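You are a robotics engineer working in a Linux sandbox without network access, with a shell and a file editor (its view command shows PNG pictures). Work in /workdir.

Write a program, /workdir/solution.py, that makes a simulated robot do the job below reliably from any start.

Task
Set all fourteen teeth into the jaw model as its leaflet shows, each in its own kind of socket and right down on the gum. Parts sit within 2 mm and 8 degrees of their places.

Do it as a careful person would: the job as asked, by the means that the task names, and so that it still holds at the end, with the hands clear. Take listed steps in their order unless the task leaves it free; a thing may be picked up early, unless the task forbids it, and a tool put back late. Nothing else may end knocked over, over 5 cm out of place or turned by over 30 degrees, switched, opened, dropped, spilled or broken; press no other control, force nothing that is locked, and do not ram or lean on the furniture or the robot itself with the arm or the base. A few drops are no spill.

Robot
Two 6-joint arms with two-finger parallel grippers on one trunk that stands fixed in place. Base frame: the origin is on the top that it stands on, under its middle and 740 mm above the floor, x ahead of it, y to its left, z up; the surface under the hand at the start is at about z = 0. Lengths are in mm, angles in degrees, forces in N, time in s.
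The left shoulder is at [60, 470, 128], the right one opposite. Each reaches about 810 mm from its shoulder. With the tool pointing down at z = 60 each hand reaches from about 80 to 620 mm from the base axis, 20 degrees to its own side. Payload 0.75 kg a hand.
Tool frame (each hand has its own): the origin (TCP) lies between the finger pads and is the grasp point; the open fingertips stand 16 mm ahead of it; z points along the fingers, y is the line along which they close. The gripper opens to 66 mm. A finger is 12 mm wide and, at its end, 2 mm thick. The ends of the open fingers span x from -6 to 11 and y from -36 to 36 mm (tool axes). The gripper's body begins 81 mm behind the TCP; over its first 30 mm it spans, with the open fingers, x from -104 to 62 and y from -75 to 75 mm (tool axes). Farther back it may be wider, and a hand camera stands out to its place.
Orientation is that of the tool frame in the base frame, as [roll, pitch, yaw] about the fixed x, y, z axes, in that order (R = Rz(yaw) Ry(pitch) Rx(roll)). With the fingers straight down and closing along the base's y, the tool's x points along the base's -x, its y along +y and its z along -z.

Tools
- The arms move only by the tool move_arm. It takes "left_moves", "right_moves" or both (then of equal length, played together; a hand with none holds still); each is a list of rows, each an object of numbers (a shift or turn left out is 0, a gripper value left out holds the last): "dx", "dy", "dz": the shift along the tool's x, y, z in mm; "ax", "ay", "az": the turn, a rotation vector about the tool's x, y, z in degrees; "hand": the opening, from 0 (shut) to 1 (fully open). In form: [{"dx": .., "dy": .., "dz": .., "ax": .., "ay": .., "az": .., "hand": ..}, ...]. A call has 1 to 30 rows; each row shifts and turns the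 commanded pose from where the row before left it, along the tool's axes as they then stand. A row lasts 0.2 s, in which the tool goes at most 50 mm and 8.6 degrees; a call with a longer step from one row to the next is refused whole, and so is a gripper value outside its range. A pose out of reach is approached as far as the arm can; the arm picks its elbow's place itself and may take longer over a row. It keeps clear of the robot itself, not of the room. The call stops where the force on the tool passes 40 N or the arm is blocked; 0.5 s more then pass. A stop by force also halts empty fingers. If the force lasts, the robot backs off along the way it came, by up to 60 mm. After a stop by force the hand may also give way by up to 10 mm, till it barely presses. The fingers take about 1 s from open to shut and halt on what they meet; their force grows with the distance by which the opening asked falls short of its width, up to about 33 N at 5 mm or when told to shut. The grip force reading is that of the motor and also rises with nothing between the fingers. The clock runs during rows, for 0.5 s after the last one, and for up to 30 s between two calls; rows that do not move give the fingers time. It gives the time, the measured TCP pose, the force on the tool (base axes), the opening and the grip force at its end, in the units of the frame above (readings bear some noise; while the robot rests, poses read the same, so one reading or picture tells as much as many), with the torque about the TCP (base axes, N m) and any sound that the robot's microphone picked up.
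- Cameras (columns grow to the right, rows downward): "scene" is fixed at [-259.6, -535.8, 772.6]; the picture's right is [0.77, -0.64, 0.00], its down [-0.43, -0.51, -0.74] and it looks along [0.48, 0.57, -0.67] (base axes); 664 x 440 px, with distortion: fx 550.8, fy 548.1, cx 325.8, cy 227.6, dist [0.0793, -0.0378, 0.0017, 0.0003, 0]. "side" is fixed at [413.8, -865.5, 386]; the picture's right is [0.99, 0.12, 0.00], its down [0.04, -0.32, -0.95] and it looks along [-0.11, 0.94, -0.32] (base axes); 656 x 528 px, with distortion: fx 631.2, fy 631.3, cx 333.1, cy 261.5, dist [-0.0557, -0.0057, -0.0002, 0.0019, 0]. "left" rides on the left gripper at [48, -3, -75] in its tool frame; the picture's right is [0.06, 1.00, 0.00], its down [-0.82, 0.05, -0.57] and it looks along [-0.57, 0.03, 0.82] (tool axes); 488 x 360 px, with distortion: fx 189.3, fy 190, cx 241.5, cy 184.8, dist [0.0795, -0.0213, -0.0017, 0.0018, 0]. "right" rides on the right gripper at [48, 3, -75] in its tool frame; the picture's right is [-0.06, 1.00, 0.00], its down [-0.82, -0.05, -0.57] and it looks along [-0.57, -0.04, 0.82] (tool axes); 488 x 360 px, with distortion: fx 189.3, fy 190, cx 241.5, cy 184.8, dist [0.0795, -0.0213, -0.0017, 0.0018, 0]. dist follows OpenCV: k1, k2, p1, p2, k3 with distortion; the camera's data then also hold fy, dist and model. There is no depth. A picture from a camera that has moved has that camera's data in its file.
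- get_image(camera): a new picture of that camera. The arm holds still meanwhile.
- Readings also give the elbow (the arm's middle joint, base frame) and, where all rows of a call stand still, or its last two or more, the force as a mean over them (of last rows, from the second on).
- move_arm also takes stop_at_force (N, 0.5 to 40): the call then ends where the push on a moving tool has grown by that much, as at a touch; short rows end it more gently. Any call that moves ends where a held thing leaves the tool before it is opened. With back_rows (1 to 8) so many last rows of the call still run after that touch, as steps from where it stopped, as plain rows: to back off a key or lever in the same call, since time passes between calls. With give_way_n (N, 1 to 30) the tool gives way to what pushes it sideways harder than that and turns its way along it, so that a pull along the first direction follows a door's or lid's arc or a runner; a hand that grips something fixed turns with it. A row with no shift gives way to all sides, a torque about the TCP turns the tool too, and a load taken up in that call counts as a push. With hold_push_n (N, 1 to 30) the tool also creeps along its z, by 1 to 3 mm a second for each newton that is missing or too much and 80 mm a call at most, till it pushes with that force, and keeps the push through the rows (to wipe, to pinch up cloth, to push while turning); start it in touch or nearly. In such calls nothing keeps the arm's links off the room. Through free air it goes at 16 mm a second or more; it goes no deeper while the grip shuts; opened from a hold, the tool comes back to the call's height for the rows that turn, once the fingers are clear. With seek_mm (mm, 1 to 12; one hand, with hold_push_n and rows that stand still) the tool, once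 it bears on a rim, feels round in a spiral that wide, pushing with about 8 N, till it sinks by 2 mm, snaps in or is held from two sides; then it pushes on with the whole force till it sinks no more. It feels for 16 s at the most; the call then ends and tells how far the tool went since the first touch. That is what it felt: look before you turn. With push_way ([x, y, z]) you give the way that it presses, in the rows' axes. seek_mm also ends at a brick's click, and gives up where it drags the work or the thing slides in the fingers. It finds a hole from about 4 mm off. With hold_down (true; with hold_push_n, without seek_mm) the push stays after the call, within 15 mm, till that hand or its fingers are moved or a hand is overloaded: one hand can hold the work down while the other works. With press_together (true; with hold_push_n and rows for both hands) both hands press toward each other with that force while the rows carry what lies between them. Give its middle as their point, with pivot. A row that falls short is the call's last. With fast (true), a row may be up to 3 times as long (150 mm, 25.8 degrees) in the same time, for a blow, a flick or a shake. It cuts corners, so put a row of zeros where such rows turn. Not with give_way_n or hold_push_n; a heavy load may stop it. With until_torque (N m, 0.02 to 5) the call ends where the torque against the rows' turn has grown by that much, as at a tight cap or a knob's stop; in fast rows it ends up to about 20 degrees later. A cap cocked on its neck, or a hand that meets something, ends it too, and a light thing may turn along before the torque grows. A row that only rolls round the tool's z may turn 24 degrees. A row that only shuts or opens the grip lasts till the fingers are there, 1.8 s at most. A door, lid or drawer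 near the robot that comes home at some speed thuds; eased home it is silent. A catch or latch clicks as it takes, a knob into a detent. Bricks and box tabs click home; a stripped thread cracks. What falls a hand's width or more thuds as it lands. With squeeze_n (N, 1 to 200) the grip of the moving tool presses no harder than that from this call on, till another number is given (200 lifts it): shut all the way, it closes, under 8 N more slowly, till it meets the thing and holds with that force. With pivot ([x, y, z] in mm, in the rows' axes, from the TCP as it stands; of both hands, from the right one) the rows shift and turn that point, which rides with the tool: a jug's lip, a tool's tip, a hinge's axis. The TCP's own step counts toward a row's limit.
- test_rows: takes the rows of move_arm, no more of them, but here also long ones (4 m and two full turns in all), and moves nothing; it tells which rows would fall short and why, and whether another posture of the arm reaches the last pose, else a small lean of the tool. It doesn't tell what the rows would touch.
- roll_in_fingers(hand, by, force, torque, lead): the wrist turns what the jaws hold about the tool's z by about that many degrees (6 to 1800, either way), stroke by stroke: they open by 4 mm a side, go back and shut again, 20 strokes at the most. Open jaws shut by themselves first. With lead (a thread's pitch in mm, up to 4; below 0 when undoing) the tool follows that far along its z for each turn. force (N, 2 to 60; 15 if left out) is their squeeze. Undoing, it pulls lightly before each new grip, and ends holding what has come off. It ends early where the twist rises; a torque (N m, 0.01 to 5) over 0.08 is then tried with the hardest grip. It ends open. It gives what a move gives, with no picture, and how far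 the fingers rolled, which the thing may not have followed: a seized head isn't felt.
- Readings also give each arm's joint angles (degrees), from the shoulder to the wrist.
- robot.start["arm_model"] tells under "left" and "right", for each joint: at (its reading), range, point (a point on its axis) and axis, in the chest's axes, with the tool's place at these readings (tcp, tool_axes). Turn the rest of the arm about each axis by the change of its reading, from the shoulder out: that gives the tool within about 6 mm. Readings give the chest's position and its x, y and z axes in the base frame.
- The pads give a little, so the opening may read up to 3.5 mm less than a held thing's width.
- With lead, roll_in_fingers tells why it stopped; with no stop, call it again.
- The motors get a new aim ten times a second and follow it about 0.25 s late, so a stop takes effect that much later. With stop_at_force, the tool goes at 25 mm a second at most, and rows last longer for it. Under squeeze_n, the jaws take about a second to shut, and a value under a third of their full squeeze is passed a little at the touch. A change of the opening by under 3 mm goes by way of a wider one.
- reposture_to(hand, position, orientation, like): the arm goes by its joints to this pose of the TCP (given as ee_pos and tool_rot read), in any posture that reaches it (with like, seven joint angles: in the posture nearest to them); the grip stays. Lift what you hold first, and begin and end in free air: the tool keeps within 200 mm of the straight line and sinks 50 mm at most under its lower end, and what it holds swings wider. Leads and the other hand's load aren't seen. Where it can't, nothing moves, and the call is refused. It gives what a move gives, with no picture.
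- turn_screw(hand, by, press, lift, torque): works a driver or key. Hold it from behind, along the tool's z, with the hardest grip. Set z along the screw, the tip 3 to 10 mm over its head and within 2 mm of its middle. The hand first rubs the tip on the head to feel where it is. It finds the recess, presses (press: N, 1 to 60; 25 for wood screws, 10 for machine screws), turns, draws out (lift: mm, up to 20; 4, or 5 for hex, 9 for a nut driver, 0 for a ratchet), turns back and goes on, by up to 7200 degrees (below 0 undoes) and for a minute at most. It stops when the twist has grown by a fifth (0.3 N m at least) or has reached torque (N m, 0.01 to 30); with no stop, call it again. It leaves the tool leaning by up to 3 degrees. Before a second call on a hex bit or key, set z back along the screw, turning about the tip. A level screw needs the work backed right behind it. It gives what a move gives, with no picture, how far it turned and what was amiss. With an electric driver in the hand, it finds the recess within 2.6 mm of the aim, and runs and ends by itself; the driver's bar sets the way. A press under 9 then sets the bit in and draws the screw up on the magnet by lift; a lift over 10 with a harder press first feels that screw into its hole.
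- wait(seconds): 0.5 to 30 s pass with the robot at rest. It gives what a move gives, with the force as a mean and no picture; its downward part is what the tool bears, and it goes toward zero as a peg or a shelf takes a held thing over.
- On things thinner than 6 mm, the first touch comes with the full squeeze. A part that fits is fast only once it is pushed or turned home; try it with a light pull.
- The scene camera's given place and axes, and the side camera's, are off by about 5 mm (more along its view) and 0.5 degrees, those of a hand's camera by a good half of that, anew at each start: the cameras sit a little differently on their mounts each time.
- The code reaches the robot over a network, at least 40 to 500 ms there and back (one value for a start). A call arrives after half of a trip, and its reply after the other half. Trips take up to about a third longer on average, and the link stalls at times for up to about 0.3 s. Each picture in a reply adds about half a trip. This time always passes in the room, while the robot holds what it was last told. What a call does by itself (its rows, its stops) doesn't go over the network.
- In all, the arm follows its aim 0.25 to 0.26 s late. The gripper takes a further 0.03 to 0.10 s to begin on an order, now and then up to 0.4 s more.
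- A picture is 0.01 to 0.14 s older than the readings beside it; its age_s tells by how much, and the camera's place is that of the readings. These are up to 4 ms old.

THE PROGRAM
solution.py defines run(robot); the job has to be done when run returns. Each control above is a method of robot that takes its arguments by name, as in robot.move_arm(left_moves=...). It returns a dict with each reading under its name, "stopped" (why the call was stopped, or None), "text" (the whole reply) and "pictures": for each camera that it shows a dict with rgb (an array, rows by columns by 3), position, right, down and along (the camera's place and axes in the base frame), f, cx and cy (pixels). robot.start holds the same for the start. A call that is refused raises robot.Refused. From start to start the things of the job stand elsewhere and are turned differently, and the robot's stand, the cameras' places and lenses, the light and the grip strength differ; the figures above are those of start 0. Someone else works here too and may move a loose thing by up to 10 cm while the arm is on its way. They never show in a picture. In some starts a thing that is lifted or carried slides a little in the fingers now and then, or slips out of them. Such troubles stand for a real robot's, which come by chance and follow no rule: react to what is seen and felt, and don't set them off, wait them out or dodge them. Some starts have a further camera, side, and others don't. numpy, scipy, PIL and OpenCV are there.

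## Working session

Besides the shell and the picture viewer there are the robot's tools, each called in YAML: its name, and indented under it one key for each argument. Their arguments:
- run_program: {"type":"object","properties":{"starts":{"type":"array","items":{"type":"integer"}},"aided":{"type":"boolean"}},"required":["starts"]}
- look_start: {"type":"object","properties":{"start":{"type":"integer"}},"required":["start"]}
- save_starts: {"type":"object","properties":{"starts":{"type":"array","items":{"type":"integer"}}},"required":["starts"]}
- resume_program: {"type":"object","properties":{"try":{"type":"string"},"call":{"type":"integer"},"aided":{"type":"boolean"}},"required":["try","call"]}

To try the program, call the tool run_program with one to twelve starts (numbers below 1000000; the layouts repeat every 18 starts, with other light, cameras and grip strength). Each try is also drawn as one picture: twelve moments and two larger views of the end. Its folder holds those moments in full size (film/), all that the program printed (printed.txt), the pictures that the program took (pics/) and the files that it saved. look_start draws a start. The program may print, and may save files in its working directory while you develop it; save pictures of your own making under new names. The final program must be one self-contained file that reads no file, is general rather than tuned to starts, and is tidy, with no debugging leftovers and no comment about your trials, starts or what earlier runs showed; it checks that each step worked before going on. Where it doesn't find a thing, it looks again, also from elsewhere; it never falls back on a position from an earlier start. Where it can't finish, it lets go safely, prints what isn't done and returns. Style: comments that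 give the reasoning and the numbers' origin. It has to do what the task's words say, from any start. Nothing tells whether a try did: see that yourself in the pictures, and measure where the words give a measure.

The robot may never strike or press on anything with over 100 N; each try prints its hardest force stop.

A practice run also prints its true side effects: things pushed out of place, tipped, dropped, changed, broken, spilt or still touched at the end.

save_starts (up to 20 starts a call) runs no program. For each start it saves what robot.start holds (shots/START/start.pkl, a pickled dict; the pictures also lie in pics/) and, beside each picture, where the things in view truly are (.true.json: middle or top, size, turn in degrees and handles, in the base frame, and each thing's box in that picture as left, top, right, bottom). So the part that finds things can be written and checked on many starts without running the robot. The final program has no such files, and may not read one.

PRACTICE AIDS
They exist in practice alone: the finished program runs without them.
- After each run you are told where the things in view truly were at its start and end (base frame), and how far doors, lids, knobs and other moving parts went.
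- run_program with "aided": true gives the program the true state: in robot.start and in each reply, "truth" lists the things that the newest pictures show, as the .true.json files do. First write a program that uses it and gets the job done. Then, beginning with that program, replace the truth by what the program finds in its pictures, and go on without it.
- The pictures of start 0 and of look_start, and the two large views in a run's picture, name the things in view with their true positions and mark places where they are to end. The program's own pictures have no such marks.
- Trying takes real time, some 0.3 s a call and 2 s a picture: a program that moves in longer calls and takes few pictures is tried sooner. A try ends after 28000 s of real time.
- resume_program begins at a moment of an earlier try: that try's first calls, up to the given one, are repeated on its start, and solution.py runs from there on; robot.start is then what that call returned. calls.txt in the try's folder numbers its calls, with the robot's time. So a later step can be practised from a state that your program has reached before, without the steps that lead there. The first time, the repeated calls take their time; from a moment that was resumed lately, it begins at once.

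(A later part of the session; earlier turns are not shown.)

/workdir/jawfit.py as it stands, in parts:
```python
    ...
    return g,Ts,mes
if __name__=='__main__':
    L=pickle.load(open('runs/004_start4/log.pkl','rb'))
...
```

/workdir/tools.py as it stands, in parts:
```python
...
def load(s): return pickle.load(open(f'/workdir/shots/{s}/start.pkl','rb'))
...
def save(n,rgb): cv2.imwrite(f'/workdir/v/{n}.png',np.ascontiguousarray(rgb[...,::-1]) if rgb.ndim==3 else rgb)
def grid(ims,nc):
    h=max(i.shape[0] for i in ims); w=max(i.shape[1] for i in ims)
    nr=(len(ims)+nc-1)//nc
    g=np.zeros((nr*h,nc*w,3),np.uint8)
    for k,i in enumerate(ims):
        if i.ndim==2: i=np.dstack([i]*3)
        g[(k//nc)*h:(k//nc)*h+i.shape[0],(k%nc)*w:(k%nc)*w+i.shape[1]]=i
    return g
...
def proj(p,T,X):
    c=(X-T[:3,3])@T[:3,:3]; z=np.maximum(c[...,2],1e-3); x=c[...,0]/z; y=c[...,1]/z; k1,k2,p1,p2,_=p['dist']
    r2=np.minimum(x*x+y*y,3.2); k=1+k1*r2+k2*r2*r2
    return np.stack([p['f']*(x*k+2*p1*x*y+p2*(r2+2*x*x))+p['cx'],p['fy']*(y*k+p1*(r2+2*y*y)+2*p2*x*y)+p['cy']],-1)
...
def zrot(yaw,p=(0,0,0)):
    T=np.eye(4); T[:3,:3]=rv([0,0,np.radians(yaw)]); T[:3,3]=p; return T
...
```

View /workdir/v/a.png

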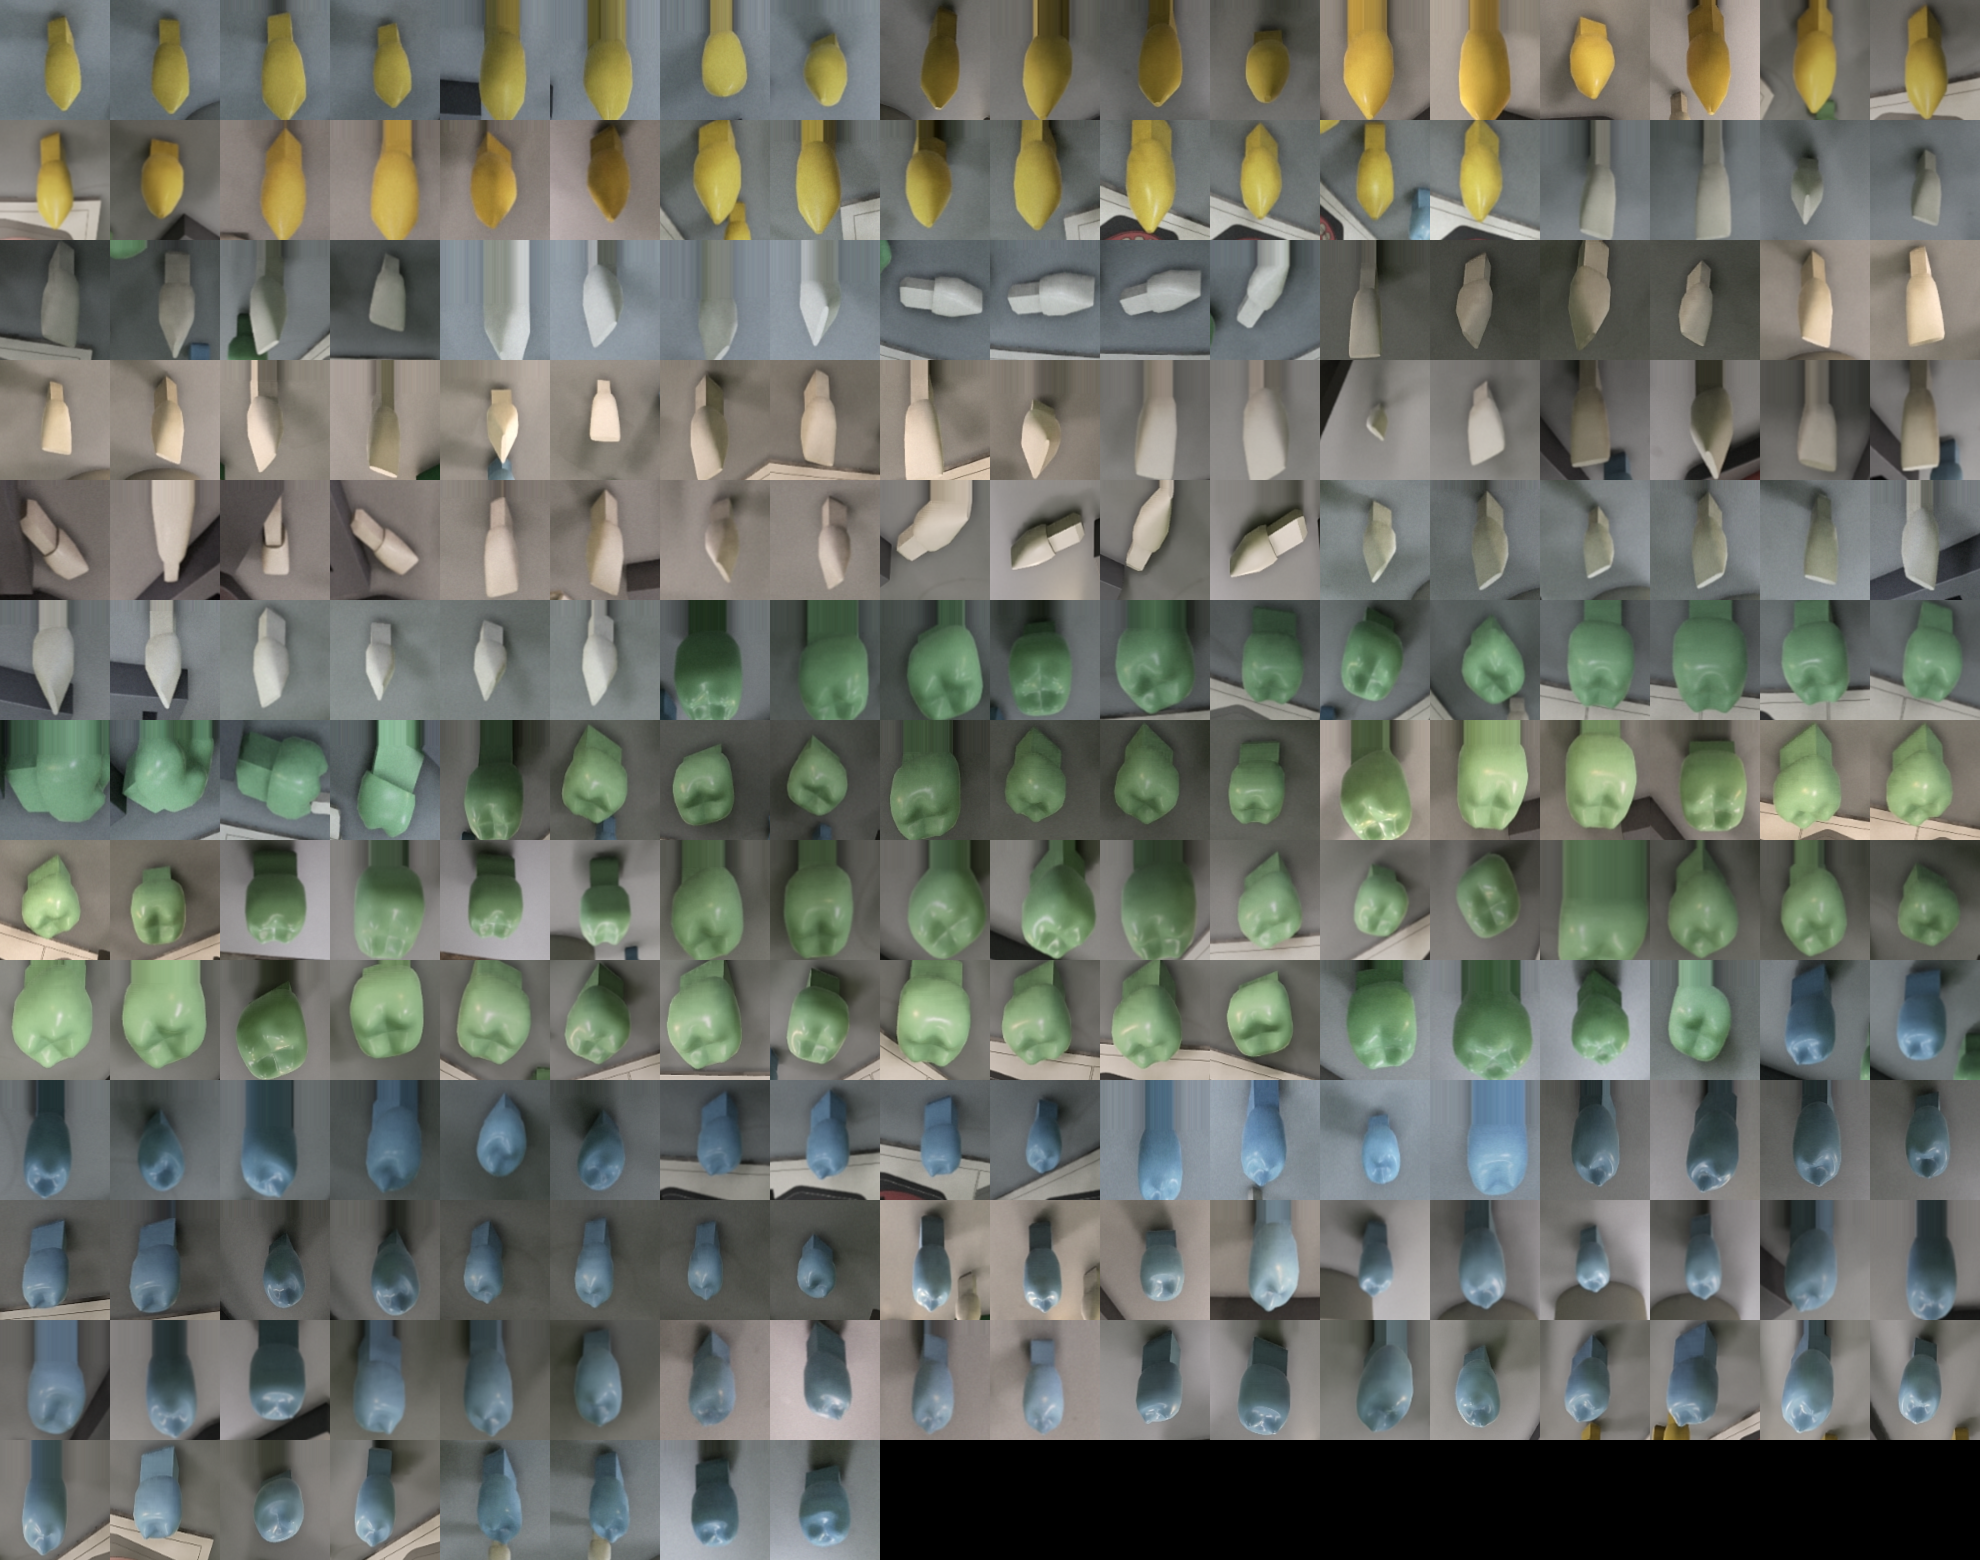

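```bash
cd /workdir; python3 -c "
import pickle,dev,numpy as np
L=pickle.load(open('runs/007_start12/log.pkl','rb'))
for e in L:
    if e['kind']=='move':
        for k,v in e['r'].items():
            if 'reach' in k: print(k,v,e['r']['left_ee_pos'],e['r']['left_tool_rot'],e['r']['left_joint angles'],e['cmd'][:3,3],len(e['rows']),np.degrees(dev.ik('left',e['cmd'])))
"
```

```text
left hand out of reach, approached as far as the arm can row 15 (row 15: the arm would meet the robot's body; short by 2.0 mm and 3.0 degrees) [89.6, 357.8, 99.4] [166.7, -22.7, 116.5] [83.8, -22.4, 0.0, 142.2, -4.9, 85.9, 19.1] [ 76.6647645  290.52997622 134.77590073] 30 [-40.72675434 -24.37884144 144.02882534 -38.96751534  85.13469322
 118.22805638]
left hand out of reach, approached as far as the arm can row 2 (row 2: the arm would meet the robot's body; short by 34.0 mm and 1.0 degrees) [97.2, 358.4, 103.0] [166.6, -22.7, 109.4] [84.6, -23.3, 0.0, 142.2, -7.7, 86.3, 13.5] [ 84.17526725 274.27006063  74.1584323 ] 3 [-39.97720801 -11.93231564 149.74482506 -45.47673817  70.79516855
 138.69018947]
```

```bash
cd /workdir; cat > toothfit.py <<'E'
from tools import *
from scipy.interpolate import PchipInterpolator as Pc
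np.set_printoptions(precision=2,suppress=True,linewidth=220)
F=np.array([0,.12,.28,.45,.62,.78,.9,1]); FF=np.array([0,.06,.12,.2,.28,.36,.45,.54,.62,.7,.78,.84,.9,.95,1]); TH=np.radians(np.arange(0,360,9)+4.5)
def shape(g):
    A,B,H,Z=g[:4]; a=Pc(F,g[4:12])(FF); b=Pc(F,g[12:20])(FF); n=np.interp(FF,[0,.45,.8,1],g[20:24]); c=np.interp(FF,[0,.45,1],[0,g[24],g[25]])
    r=(np.abs(np.cos(TH))**n[:,None]+np.abs(np.sin(TH))**n[:,None])**(-1/n[:,None])
    V=np.dstack([a[:,None]*r*np.cos(TH),b[:,None]*r*np.sin(TH)+c[:,None],np.broadcast_to((H+(Z-H)*FF)[:,None],r.shape)]).reshape(-1,3)
    return np.vstack([V,[[x,y,z] for x in(-A,A) for y in(-B,B) for z in(0,H)]])
G={'incisor':[3,5,17,45.3]+[5,6,7,7.5,8,8,8,7.8]+[6.5,8,8.5,7.5,5.5,3.5,2,1]+[2.6]*4+[0,0],
 'canine':[4.5,6.3,17,49]+[6.5,8,9,9.5,9,7,4,1.5]+[8,9.5,10,9.3,7.5,5,3,1]+[2.4]*4+[0,0],
 'premolar':[5,7.5,17,42]+[7,8.5,9.7,10,9.8,8,5,1]+[9,10.5,11.5,11.5,11,9.5,7.5,5]+[2.5]*4+[0,0],
 'molar':[10,7,17,41]+[12,13.7,15,15,14.7,13.3,11,7.5]+[11,13,14.3,14.5,14,12.5,10.5,7]+[3.2]*4+[0,0]}
def contour(p,T,V,kind):
    uv=proj(p,T,V); nc=len(V)-8; hs=[]
    for lo,hi in((0,nc),(nc,len(V))): hs.append(cv2.convexHull(uv[lo:hi].astype(np.float32),returnPoints=False)[:,0]+lo)
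    out=[]
    for k,h in enumerate(hs):
        h2=np.roll(h,-1); e=uv[h2]-uv[h]; l=np.linalg.norm(e,axis=1); cum=np.r_[0,np.cumsum(l)]; s=np.arange(.7,cum[-1],1.5); i=np.searchsorted(cum,s)-1; f=(s-cum[i])/l[i]
        q=uv[h[i]]+f[:,None]*e[i]; n=np.c_[e[i,1],-e[i,0]]/l[i,None]
        o=hs[1-k]; eo=uv[np.roll(o,-1)]-uv[o]; no=np.c_[eo[:,1],-eo[:,0]]/np.linalg.norm(eo,axis=1)[:,None]
        keep=(((q[:,None]-uv[o])*no).sum(2).max(1)>1.2)
        if k: keep&=np.minimum(f,1-f)*l[i]>1.2
        elif 'molar' in kind: keep&=~((np.minimum(V[h[i],2],V[h2[i],2])>V[:,2].max()-4)&(np.linalg.norm(V[h[i]]-V[h2[i]],axis=1)>3.5))
        out.append((h[i][keep],h2[i][keep],f[keep],n[keep]))
    return [np.concatenate(x) for x in zip(*out)]
def feat(p):
    im=np.log(p['rgb'].astype(np.float32)+20); return np.dstack([im.mean(2),2*(im[...,0]-im[...,1]),1.5*((im[...,0]+im[...,1])/2-im[...,2])])
def edges(f,uv,n,R):
    d=np.arange(-R-1.5,R+1.51,.5); t=np.c_[n[:,1],-n[:,0]]; pr=0
    for k in(-1,0,1):
        q=(uv[:,None]+d[None,:,None]*n[:,None]+k*t[:,None]).astype(np.float32); pr=pr+cv2.remap(f,q[...,0],q[...,1],cv2.INTER_LINEAR,borderMode=cv2.BORDER_REPLICATE)/3
    g=np.linalg.norm(pr[:,3:-1]+pr[:,4:]-pr[:,1:-3]-pr[:,:-4],axis=2)/2; dd=d[2:-2]
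    i=np.clip((g*np.exp(-.5*(dd/R)**2)).argmax(1),1,len(dd)-2); r=np.arange(len(uv)); a,b,c=g[r,i-1],g[r,i],g[r,i+1]
    return dd[i]+.5*np.clip(.5*(a-c)/np.minimum(a-2*b+c,-1e-6),-1,1),b*(np.abs(dd[i])<R)*(uv[:,1]>3+R)
def pts(V,c): return V[c[0]]*(1-c[2][:,None])+V[c[1]]*c[2][:,None]
if __name__=='__main__':
  TV=pickle.load(open('tv.pkl','rb')); ims=[]
  for kind,g in G.items():
    g=np.array(g,float); g0=g.copy(); vs=[v for v in TV if v['t']['name']==kind+' tooth' and v['t']['tilt']==0]
    for v in vs:
        v['T0']=np.linalg.inv(zrot(v['t']['yaw'],(*v['t']['centre'][:2],0)))@v['T']; v['f']=feat(v['p']); v['x']=np.zeros(4)
    vs=[v for v in vs if np.linalg.norm(v['T0'][:3,3])<170]
    at=lambda v,x: zrot(x[3],x[:3])@v['T0']
    for it,R in enumerate((8,8,6,5,4,3,3,2.5,2,2,2,2,2,2,2,2)):
        V=shape(g); Vs=[shape(g+1e-3*e) for e in np.eye(len(g))]; ng=len(g); H=np.zeros((ng+4*len(vs),)*2); b=np.zeros(len(H)); rs=[]
        for k,v in enumerate(vs):
            p=v['p']; T=at(v,v['x']); c=contour(p,T,V,kind); X=pts(V,c); uv=proj(p,T,X); n=c[3]; d,s=edges(v['f'],uv,n,R); w=np.clip(s/.12,0,1)**2/(1+(d/(R/5))**2)/(R/2)**2; v['q']=np.mean((np.abs(d)<.6)&(s>.04))
            Jm=np.array([((proj(p,T,pts(W,c))-uv)*n).sum(1) for W in Vs]+[((proj(p,at(v,v['x']+1e-3*e),X)-uv)*n).sum(1) for e in np.eye(4)]).T/1e-3
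            ix=np.r_[:ng,ng+4*k:ng+4*k+4]; H[np.ix_(ix,ix)]+=Jm.T@(Jm*w[:,None]); b[ix]+=Jm.T@(w*d); rs.append(d[s>.08])
            pw=1/np.array([1.5,1.5,1.2,.5])**2*.5; H[ix[ng:],ix[ng:]]+=pw; b[ix[ng:]]-=pw*v['x']
        pw=np.r_[np.full(20,.3),np.full(4,1.),1,1] if it>2 else np.full(ng,1e5); H[range(ng),range(ng)]+=pw+2; b[:ng]-=pw*(g-g0)
        x=np.linalg.solve(H,b); g=g+x[:ng]; g[4:20]=np.maximum(g[4:20],.3)
        for k,v in enumerate(vs): v['x']=v['x']+x[ng+4*k:ng+4*k+4]
    xs=np.array([v['x'] for v in vs]); print(kind,len(vs),'rms',1.48*np.median(np.abs(np.concatenate(rs))),'shift',xs.mean(0),xs.std(0),np.abs(xs).max(0)); print(g[:4],g[4:12],g[12:20],g[20:],sep='\n'); G[kind]=g
    for v in vs[::max(1,len(vs)//7)][:7]:
        T=at(v,v['x']); c0=proj(v['p'],T,np.array([0,0,22.])); im=cv2.resize(cv2.getRectSubPix(v['p']['rgb'],(91,111),tuple(map(float,c0))),None,fx=3,fy=3,interpolation=cv2.INTER_CUBIC)
        for q in proj(v['p'],T,pts(shape(g),contour(v['p'],T,shape(g),kind))): im[tuple(np.clip(((q-c0+[45.5,55.5])*3-.5).round().astype(int),0,[272,332])[::-1])]=(255,0,0)
        ims.append(im)
  pickle.dump(G,open('G.pkl','wb')); save('a',grid(ims,7))
E
time python3 toothfit.py
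```

```text
incisor 51 rms 0.19651903212070465 shift [ 0.43  0.58 -0.79  0.04] [2.14 3.08 0.92 0.12] [5.81 7.52 3.15 0.44]
[ 3.59  5.7  15.75 43.26]
[5.8  6.72 7.25 7.43 8.06 7.85 8.28 7.59]
[7.56 8.52 7.85 8.37 5.64 2.85 2.46 1.36]
[ 2.97  3.07  2.25  3.19 -0.01  0.02]
canine 32 rms 0.28600488424301146 shift [ 1.87 -1.69 -1.24 -0.05] [2.45 2.58 0.85 0.18] [6.28 6.58 3.02 0.58]
[ 5.08  7.   15.17 47.17]
[7.04 8.47 8.95 9.55 9.51 6.62 4.1  1.51]
[ 7.9  10.11 10.3   9.69  7.22  4.81  2.91  1.37]
[2.32 2.41 2.45 2.76 0.06 0.06]
premolar 64 rms 0.26690987050533294 shift [ 0.93 -1.35 -0.74 -0.01] [2.2  2.54 1.08 0.13] [5.41 6.62 2.97 0.43]
[ 5.63  8.11 16.25 40.12]
[ 7.47  9.15  9.5   9.89 10.05  9.41  6.4   0.3 ]
[10.16 11.23 11.38 11.59 11.44 10.31  7.76  6.83]
[2.45 2.47 2.35 2.72 0.04 0.02]
molar 60 rms 0.2817797777056694 shift [ 0.35 -0.78 -0.75  0.09] [3.43 2.89 0.93 0.16] [9.48 5.92 3.05 0.44]
[10.73  7.72 14.45 38.25]
[11.42 14.11 15.03 14.91 15.33 14.94 12.26  9.79]
[10.04 13.28 14.43 14.24 14.61 13.86 10.79  9.09]
[2.64 3.47 2.9  6.76 0.1  0.08]
real	0m12.941s
user	0m11.565s
sys	0m0.598s
```

View /workdir/v/a.png

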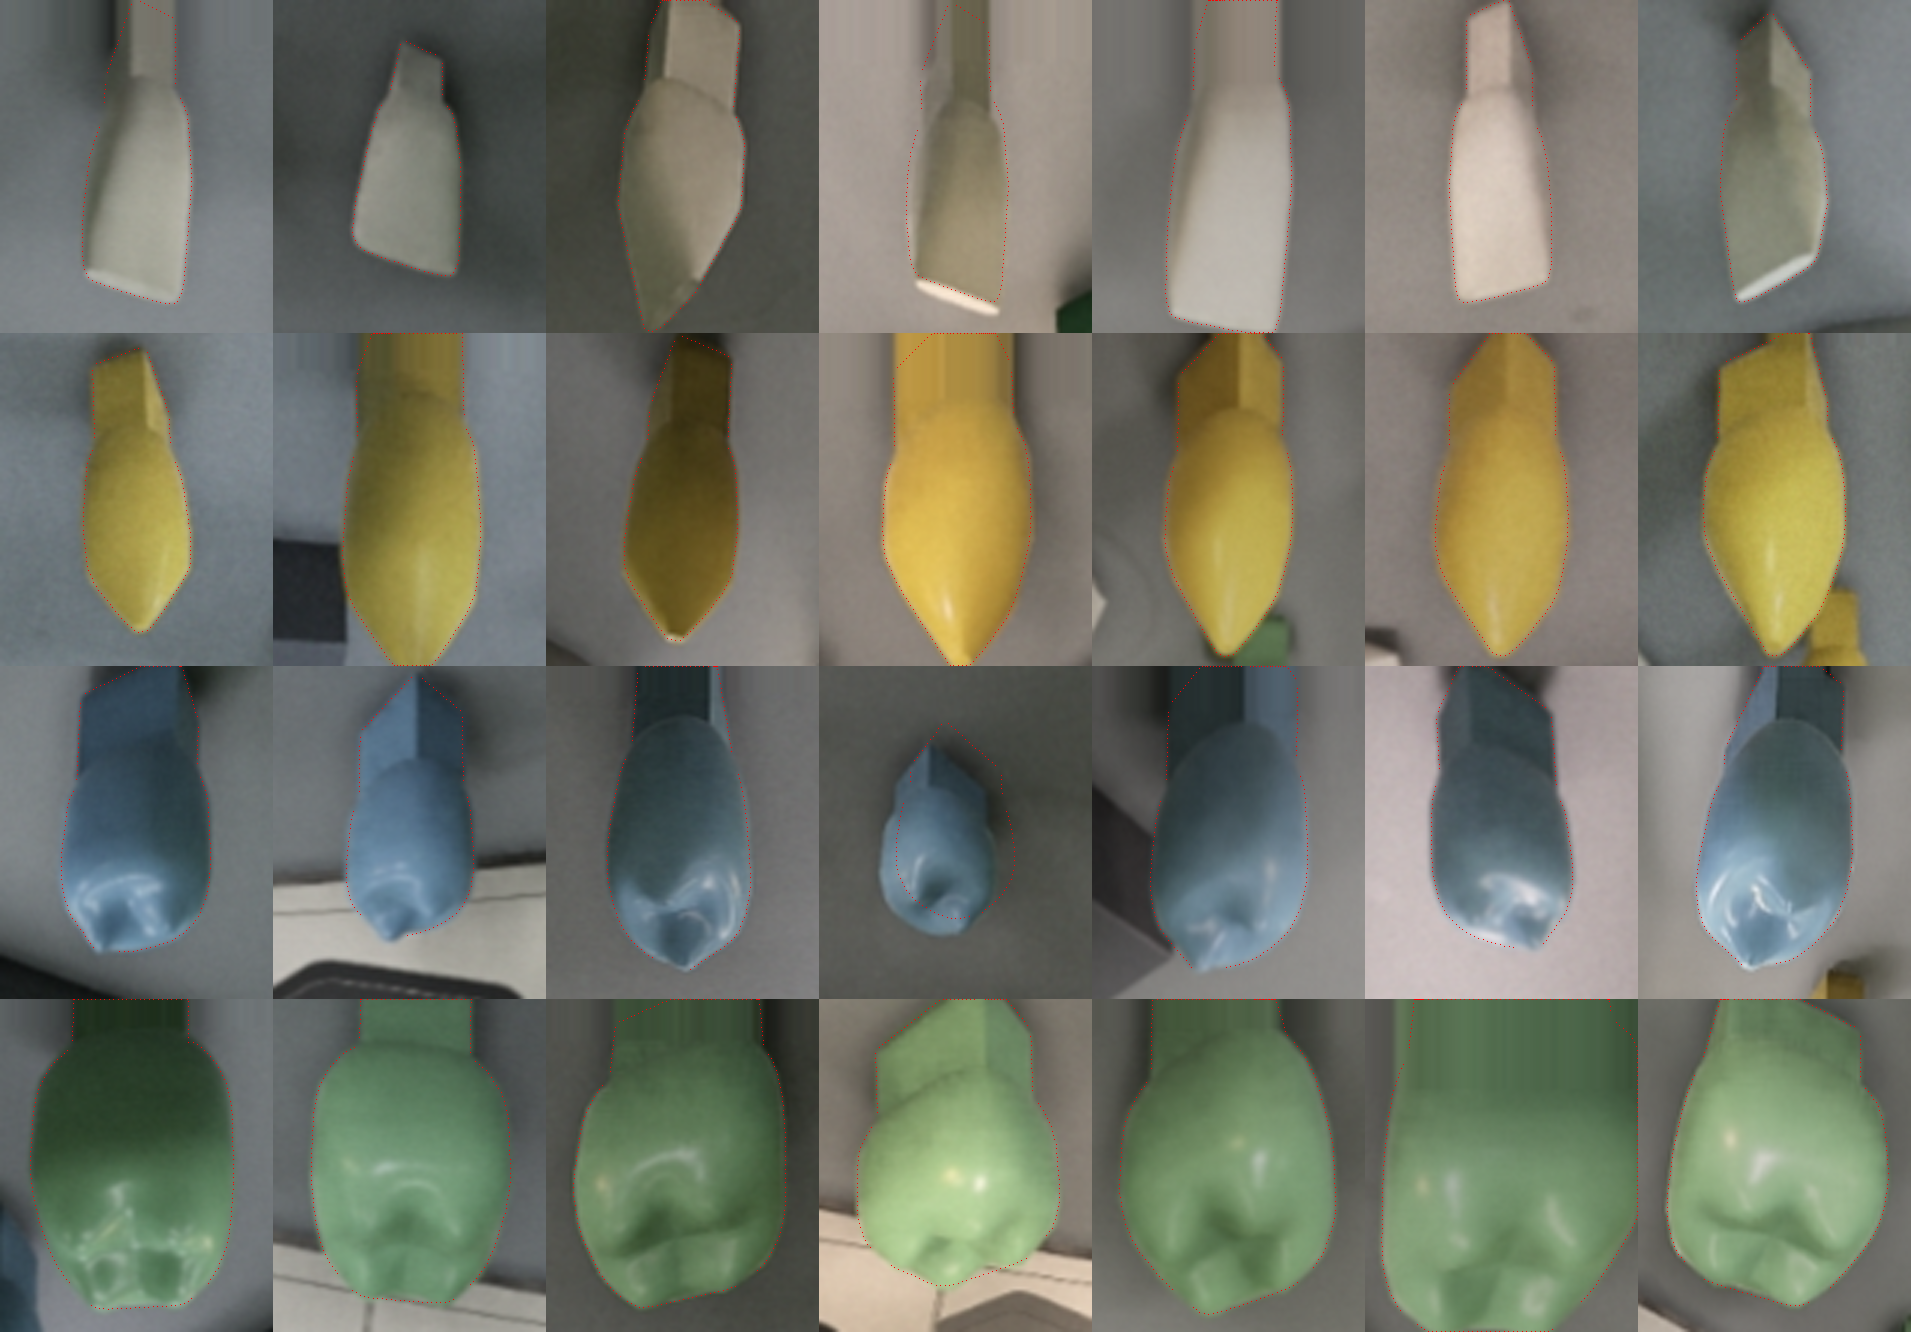

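```bash
cd /workdir; ls; cat tools.py kin.py dev.py
```

```text
G.pkl
__pycache__
cal.pkl
cal1.py
cal1b.py
cal2.py
cal3.py
calb.pkl
dev.py
g.npy
g2.npy
jawfit.py
kin.py
pics
runs
shots
solution.py
start0
tools.py
toothfit.py
tv.pkl
v
import pickle, json, numpy as np, cv2, glob, os
def load(s): return pickle.load(open(f'/workdir/shots/{s}/start.pkl','rb'))
def truth(s):
    seen={}
    for f in glob.glob(f'/workdir/shots/{s}/pics/*.true.json'):
        for t in json.load(open(f))['things']:
            seen[(t['name'],tuple(t['centre']))]=t
    return list(seen.values())
def save(n,rgb): cv2.imwrite(f'/workdir/v/{n}.png',np.ascontiguousarray(rgb[...,::-1]) if rgb.ndim==3 else rgb)
def grid(ims,nc):
    h=max(i.shape[0] for i in ims); w=max(i.shape[1] for i in ims)
    nr=(len(ims)+nc-1)//nc
    g=np.zeros((nr*h,nc*w,3),np.uint8)
    for k,i in enumerate(ims):
        if i.ndim==2: i=np.dstack([i]*3)
        g[(k//nc)*h:(k//nc)*h+i.shape[0],(k%nc)*w:(k%nc)*w+i.shape[1]]=i
    return g
from kin import *
def camT(p):
    T=np.eye(4); T[:3,:3]=Rot.from_matrix(np.array([p['right'],p['down'],p['along']]).T).as_matrix(); T[:3,3]=p['position']; return T
def proj(p,T,X):
    c=(X-T[:3,3])@T[:3,:3]; z=np.maximum(c[...,2],1e-3); x=c[...,0]/z; y=c[...,1]/z; k1,k2,p1,p2,_=p['dist']
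    r2=np.minimum(x*x+y*y,3.2); k=1+k1*r2+k2*r2*r2
    return np.stack([p['f']*(x*k+2*p1*x*y+p2*(r2+2*x*x))+p['cx'],p['fy']*(y*k+p1*(r2+2*y*y)+2*p2*x*y)+p['cy']],-1)
def rays(p,T,uv):
    K=np.array([[p['f'],0,p['cx']],[0,p['fy'],p['cy']],[0,0,1]])
    n=cv2.undistortPointsIter(np.array(uv,float).reshape(-1,1,2),K,np.array(p['dist'],float),None,None,(3,50,1e-9)).reshape(-1,2)
    return np.c_[n,np.ones(len(n))]@T[:3,:3].T
def onplane(p,T,uv,z):
    d=rays(p,T,uv); return T[:3,3]+d*((z-T[2,3])/d[:,2])[:,None]
def zrot(yaw,p=(0,0,0)):
    T=np.eye(4); T[:3,:3]=rv([0,0,np.radians(yaw)]); T[:3,3]=p; return T
def rect(p,T,z,x0,x1,y0,y1,s):
    X,Y=np.meshgrid(np.arange(x0,x1,1/s),np.arange(y1,y0,-1/s))
    uv=proj(p,T,np.dstack([X,Y,np.full_like(X,z)])).astype(np.float32)
    return cv2.remap(p['rgb'],uv[...,0],uv[...,1],cv2.INTER_CUBIC)
import numpy as np
from scipy.spatial.transform import Rotation as Rot
J=[0,1,3,4,5,6]
def rv(v): return Rot.from_rotvec(v).as_matrix()
def pose(p,rpy):
    T=np.eye(4); T[:3,:3]=Rot.from_euler('xyz',rpy,degrees=True).as_matrix(); T[:3,3]=p; return T
def rpose(r,h): return pose(r[h+'_ee_pos'],r[h+'_tool_rot'])
class Kin:
    def __init__(s,start,h):
        m=start['arm_model'][h]; c=np.array([0,0,128.])
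        s.q0=np.radians(np.array(m['at'])[J]); s.p=np.array(m['point'])[J]+c; s.a=np.array(m['axis'])[J]
        s.a/=np.linalg.norm(s.a,axis=1)[:,None]
        s.T0=np.eye(4); s.T0[:3,:3]=Rot.from_matrix(np.array(m['tool_axes']).T).as_matrix(); s.T0[:3,3]=np.array(m['tcp'])+c
        s.rng=np.radians(np.array(m['range'])[J])
    def fk(s,q,jac=False):
        R=np.eye(3); t=np.zeros(3); A=[];P=[]
        for i in range(6):
            A.append(R@s.a[i]); P.append(R@s.p[i]+t)
            Ri=rv(s.a[i]*(q[i]-s.q0[i])); t=t+R@(s.p[i]-Ri@s.p[i]); R=R@Ri
        T=np.eye(4); T[:3,:3]=R@s.T0[:3,:3]; T[:3,3]=R@s.T0[:3,3]+t
        if not jac: return T
        A=np.array(A);P=np.array(P)
        return T,np.vstack([np.cross(A,T[:3,3]-P).T,A.T])
    def ik(s,T,q):
        q=q.copy()
        for _ in range(30):
            F,Jm=s.fk(q,True)
            e=np.r_[T[:3,3]-F[:3,3],Rot.from_matrix(T[:3,:3]@F[:3,:3].T).as_rotvec()]
            d=np.linalg.solve(Jm,e); m=np.abs(d).max(); q+=d*min(1,0.3/max(m,1e-9))
            if m<1e-8: break
        return q
def rq(r,h): return np.radians(np.array(r[h+'_joint angles'])[J])
def step(T,row):
    D=np.eye(4); D[:3,3]=[row.get(k,0) for k in('dx','dy','dz')]; D[:3,:3]=rv(np.radians([row.get(k,0) for k in('ax','ay','az')])); return T@D
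import numpy as np, pickle
from kin import *
def down(p,yaw=0,tilt=0):
    """tool down; yaw about base z (0: tool x along -x); tilt about tool y (+: camera side goes up)"""
    T=np.eye(4); T[:3,:3]=rv([0,0,np.radians(yaw)])@np.diag([-1.,1,-1])@rv([0,np.radians(tilt),0]); T[:3,3]=p; return T
def rows_to(A,B,smm=30,sdeg=7,n=None):
    d=B[:3,3]-A[:3,3]; w=Rot.from_matrix(A[:3,:3].T@B[:3,:3]).as_rotvec()
    n=n or max(1,int(np.ceil(max(np.linalg.norm(d)/smm,np.degrees(np.linalg.norm(w))/sdeg))))
    rows=[];R=A[:3,:3]
    for i in range(n):
        s=R.T@d/n; a=np.degrees(w/n)
        rows.append(dict(dx=s[0],dy=s[1],dz=s[2],ax=a[0],ay=a[1],az=a[2])); R=R@rv(w/n)
    return [{k:float(v) for k,v in r.items()} for r in rows]
class Dev:
    def __init__(s,robot):
        s.r=robot; s.last=robot.start; s.log=[]; s.cmd={h:rpose(robot.start,h) for h in('left','right')}
        s.K={h:Kin(robot.start,h) for h in s.cmd} if 'arm_model' in robot.start else None
        s.log.append(dict(kind='start',r=robot.start))
    def rows(s,h,rows,**kw):
        for i in range(0,len(rows),30):
            part=rows[i:i+30]
            r=s.r.move_arm(**{h+'_moves':part},**kw); s.last=r
            for row in part: s.cmd[h]=step(s.cmd[h],row)
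            s.log.append(dict(kind='move',h=h,rows=part,kw=kw,cmd=s.cmd[h].copy(),r=r))
            if r['stopped']: print('STOPPED',r['stopped'],r['text']); break
        return r
    def goto(s,h,T,smm=30,sdeg=7,**kw): return s.rows(h,rows_to(s.cmd[h],T,smm,sdeg),**kw)
    def hand(s,h,v,**kw): return s.rows(h,[dict(hand=v)],**kw)
    def pic(s,c,tag=''):
        r=s.r.get_image(camera=c); s.log.append(dict(kind='pic',c=c,tag=tag,p=r['pictures'][c],truth=r.get('truth'),r=s.last,cmd={k:v.copy() for k,v in s.cmd.items()})); return r['pictures'][c]
    def save(s): pickle.dump(s.log,open('log.pkl','wb'))
    def show(s,h,tag=''):
        r=s.last; print(tag,r['time_s'],'cmd',s.cmd[h][:3,3].round(1),'at',r[h+'_ee_pos'],r[h+'_tool_rot'],'F',r[h+'_force'],'w',r[h+'_width'],r[h+'_gripper_force'],r['stopped'])
SH={'left':np.array([60,470,128.]),'right':np.array([60,-470,128.])}; L1,L2,L3=305.94,300.,199.7; BEND=np.arctan2(60,300)
def Rz(a): c,s=np.cos(a),np.sin(a); return np.array([[c,-s,0],[s,c,0],[0,0,1]])
def Ry(a): c,s=np.cos(a),np.sin(a); return np.array([[c,0,s],[0,1,0],[-s,0,c]])
def fk(h,q):
    R=Rz(q[0]); el=SH[h]+R@Ry(q[1]+BEND)@[0,0,L1]; R=R@Ry(q[1]+q[2]); w=el+R[:,2]*L2; R=R@Rz(q[3])@Ry(q[4])@Rz(q[5])
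    T=np.eye(4); T[:3,:3]=R; T[:3,3]=w+R[:,2]*L3; return T
def ik(h,T):
    w=T[:3,3]-L3*T[:3,2]-SH[h]; d=np.linalg.norm(w)
    if d>L1+L2-.01: return None
    q1=np.arctan2(w[1],w[0]); a=np.arccos(w[2]/d); b=np.arccos((L1*L1+d*d-L2*L2)/(2*L1*d)); c=np.arccos((L2*L2+d*d-L1*L1)/(2*L2*d))
    q2=a-b-BEND; q3=a+c-q2; W=(Rz(q1)@Ry(q2+q3)).T@T[:3,:3]
    return np.array([q1,q2,q3,np.arctan2(W[1,2],W[0,2]),np.arccos(W[2,2]),np.arctan2(W[2,1],-W[2,0])])
LO=np.radians([-170,-95,35,-110,18,-168]); HI=np.radians([170,66,165,110,120,168])
HP=np.array([[x,y,z] for x,y,z in [(a,b,16) for a in(-6,11) for b in(-36,36)]+[(a,b,-45) for a in(-28,28) for b in(-72,72)]+[(a,b,-75) for a in(-28,28) for b in(-76,76)]+[(a,b,c) for a,c in((-106,-98),(-115,-122),(62,-85),(53,-73)) for b in(-22,22)]])
def okpose(h,T,zmin=54):
    q=ik(h,T)
    if q is None or (q<LO).any() or (q>HI).any(): return None
    P=HP@T[:3,:3].T+T[:3,3]; P=np.vstack([P,T[:3,3]-T[:3,2]*180+[45,0,0]])
    if P[:,2].min()<zmin or (P[:,0]>465+.5*P[:,2]).any() or (np.hypot(P[:,0],P[:,1])<75).any(): return None
    w=T[:3,3]-T[:3,2]*180
    if np.hypot(*w[:2])<110: return None
    if (P[:,1]<-290).any() and P[:,2].min()<70 and P[P[:,2].argmin(),1]<-290: return None
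    return q
def jrows(h,A,qb):
    qa=ik(h,A); n=1
    while True:
        Ts=[A]+[fk(h,qa+(qb-qa)*(i+1)/n) for i in range(n)]; rows=[]
        for a,b in zip(Ts,Ts[1:]):
            D=np.linalg.inv(a)@b; rows.append(np.r_[D[:3,3],np.degrees(Rot.from_matrix(D[:3,:3]).as_rotvec())])
        rows=np.array(rows); m=max(np.linalg.norm(rows[:,:3],axis=1).max()/40,np.linalg.norm(rows[:,3:],axis=1).max()/8)
        if m<=1: break
        n=max(n+1,int(np.ceil(n*m)))
    return [dict(zip(('dx','dy','dz','ax','ay','az'),map(float,r))) for r in rows],Ts
def safego(D,h,T):
    q=ik(h,T); A=D.cmd[h]
    for lift in (0,40,80,120):
        way=[]
        if lift:
            for X in (A,T):
                X=X.copy(); X[2,3]=max(X[2,3],60+lift); X[:2,3]+=(SH[h][:2]-X[:2,3])*.05; way.append(X)
        way.append(T)
        if any(ik(h,X) is None for X in way): continue
        rows=[];c=A;good=True
        for X in way:
            r,Ts=jrows(h,c,ik(h,X)); rows+=r; c=X; good&=all(okpose(h,t,52) is not None for t in Ts[1:])
        if good:
            r=D.rows(h,rows)
            if any('reach' in k for k in r): print('SHORT',r['text'][-400:]); D.cmd[h]=rpose(r,h)
            return True
    return False
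def lean(p,yaw,tx,ty):
    T=down(p,yaw,ty); T[:3,:3]=T[:3,:3]@rv([np.radians(tx),0,0]); return T
```

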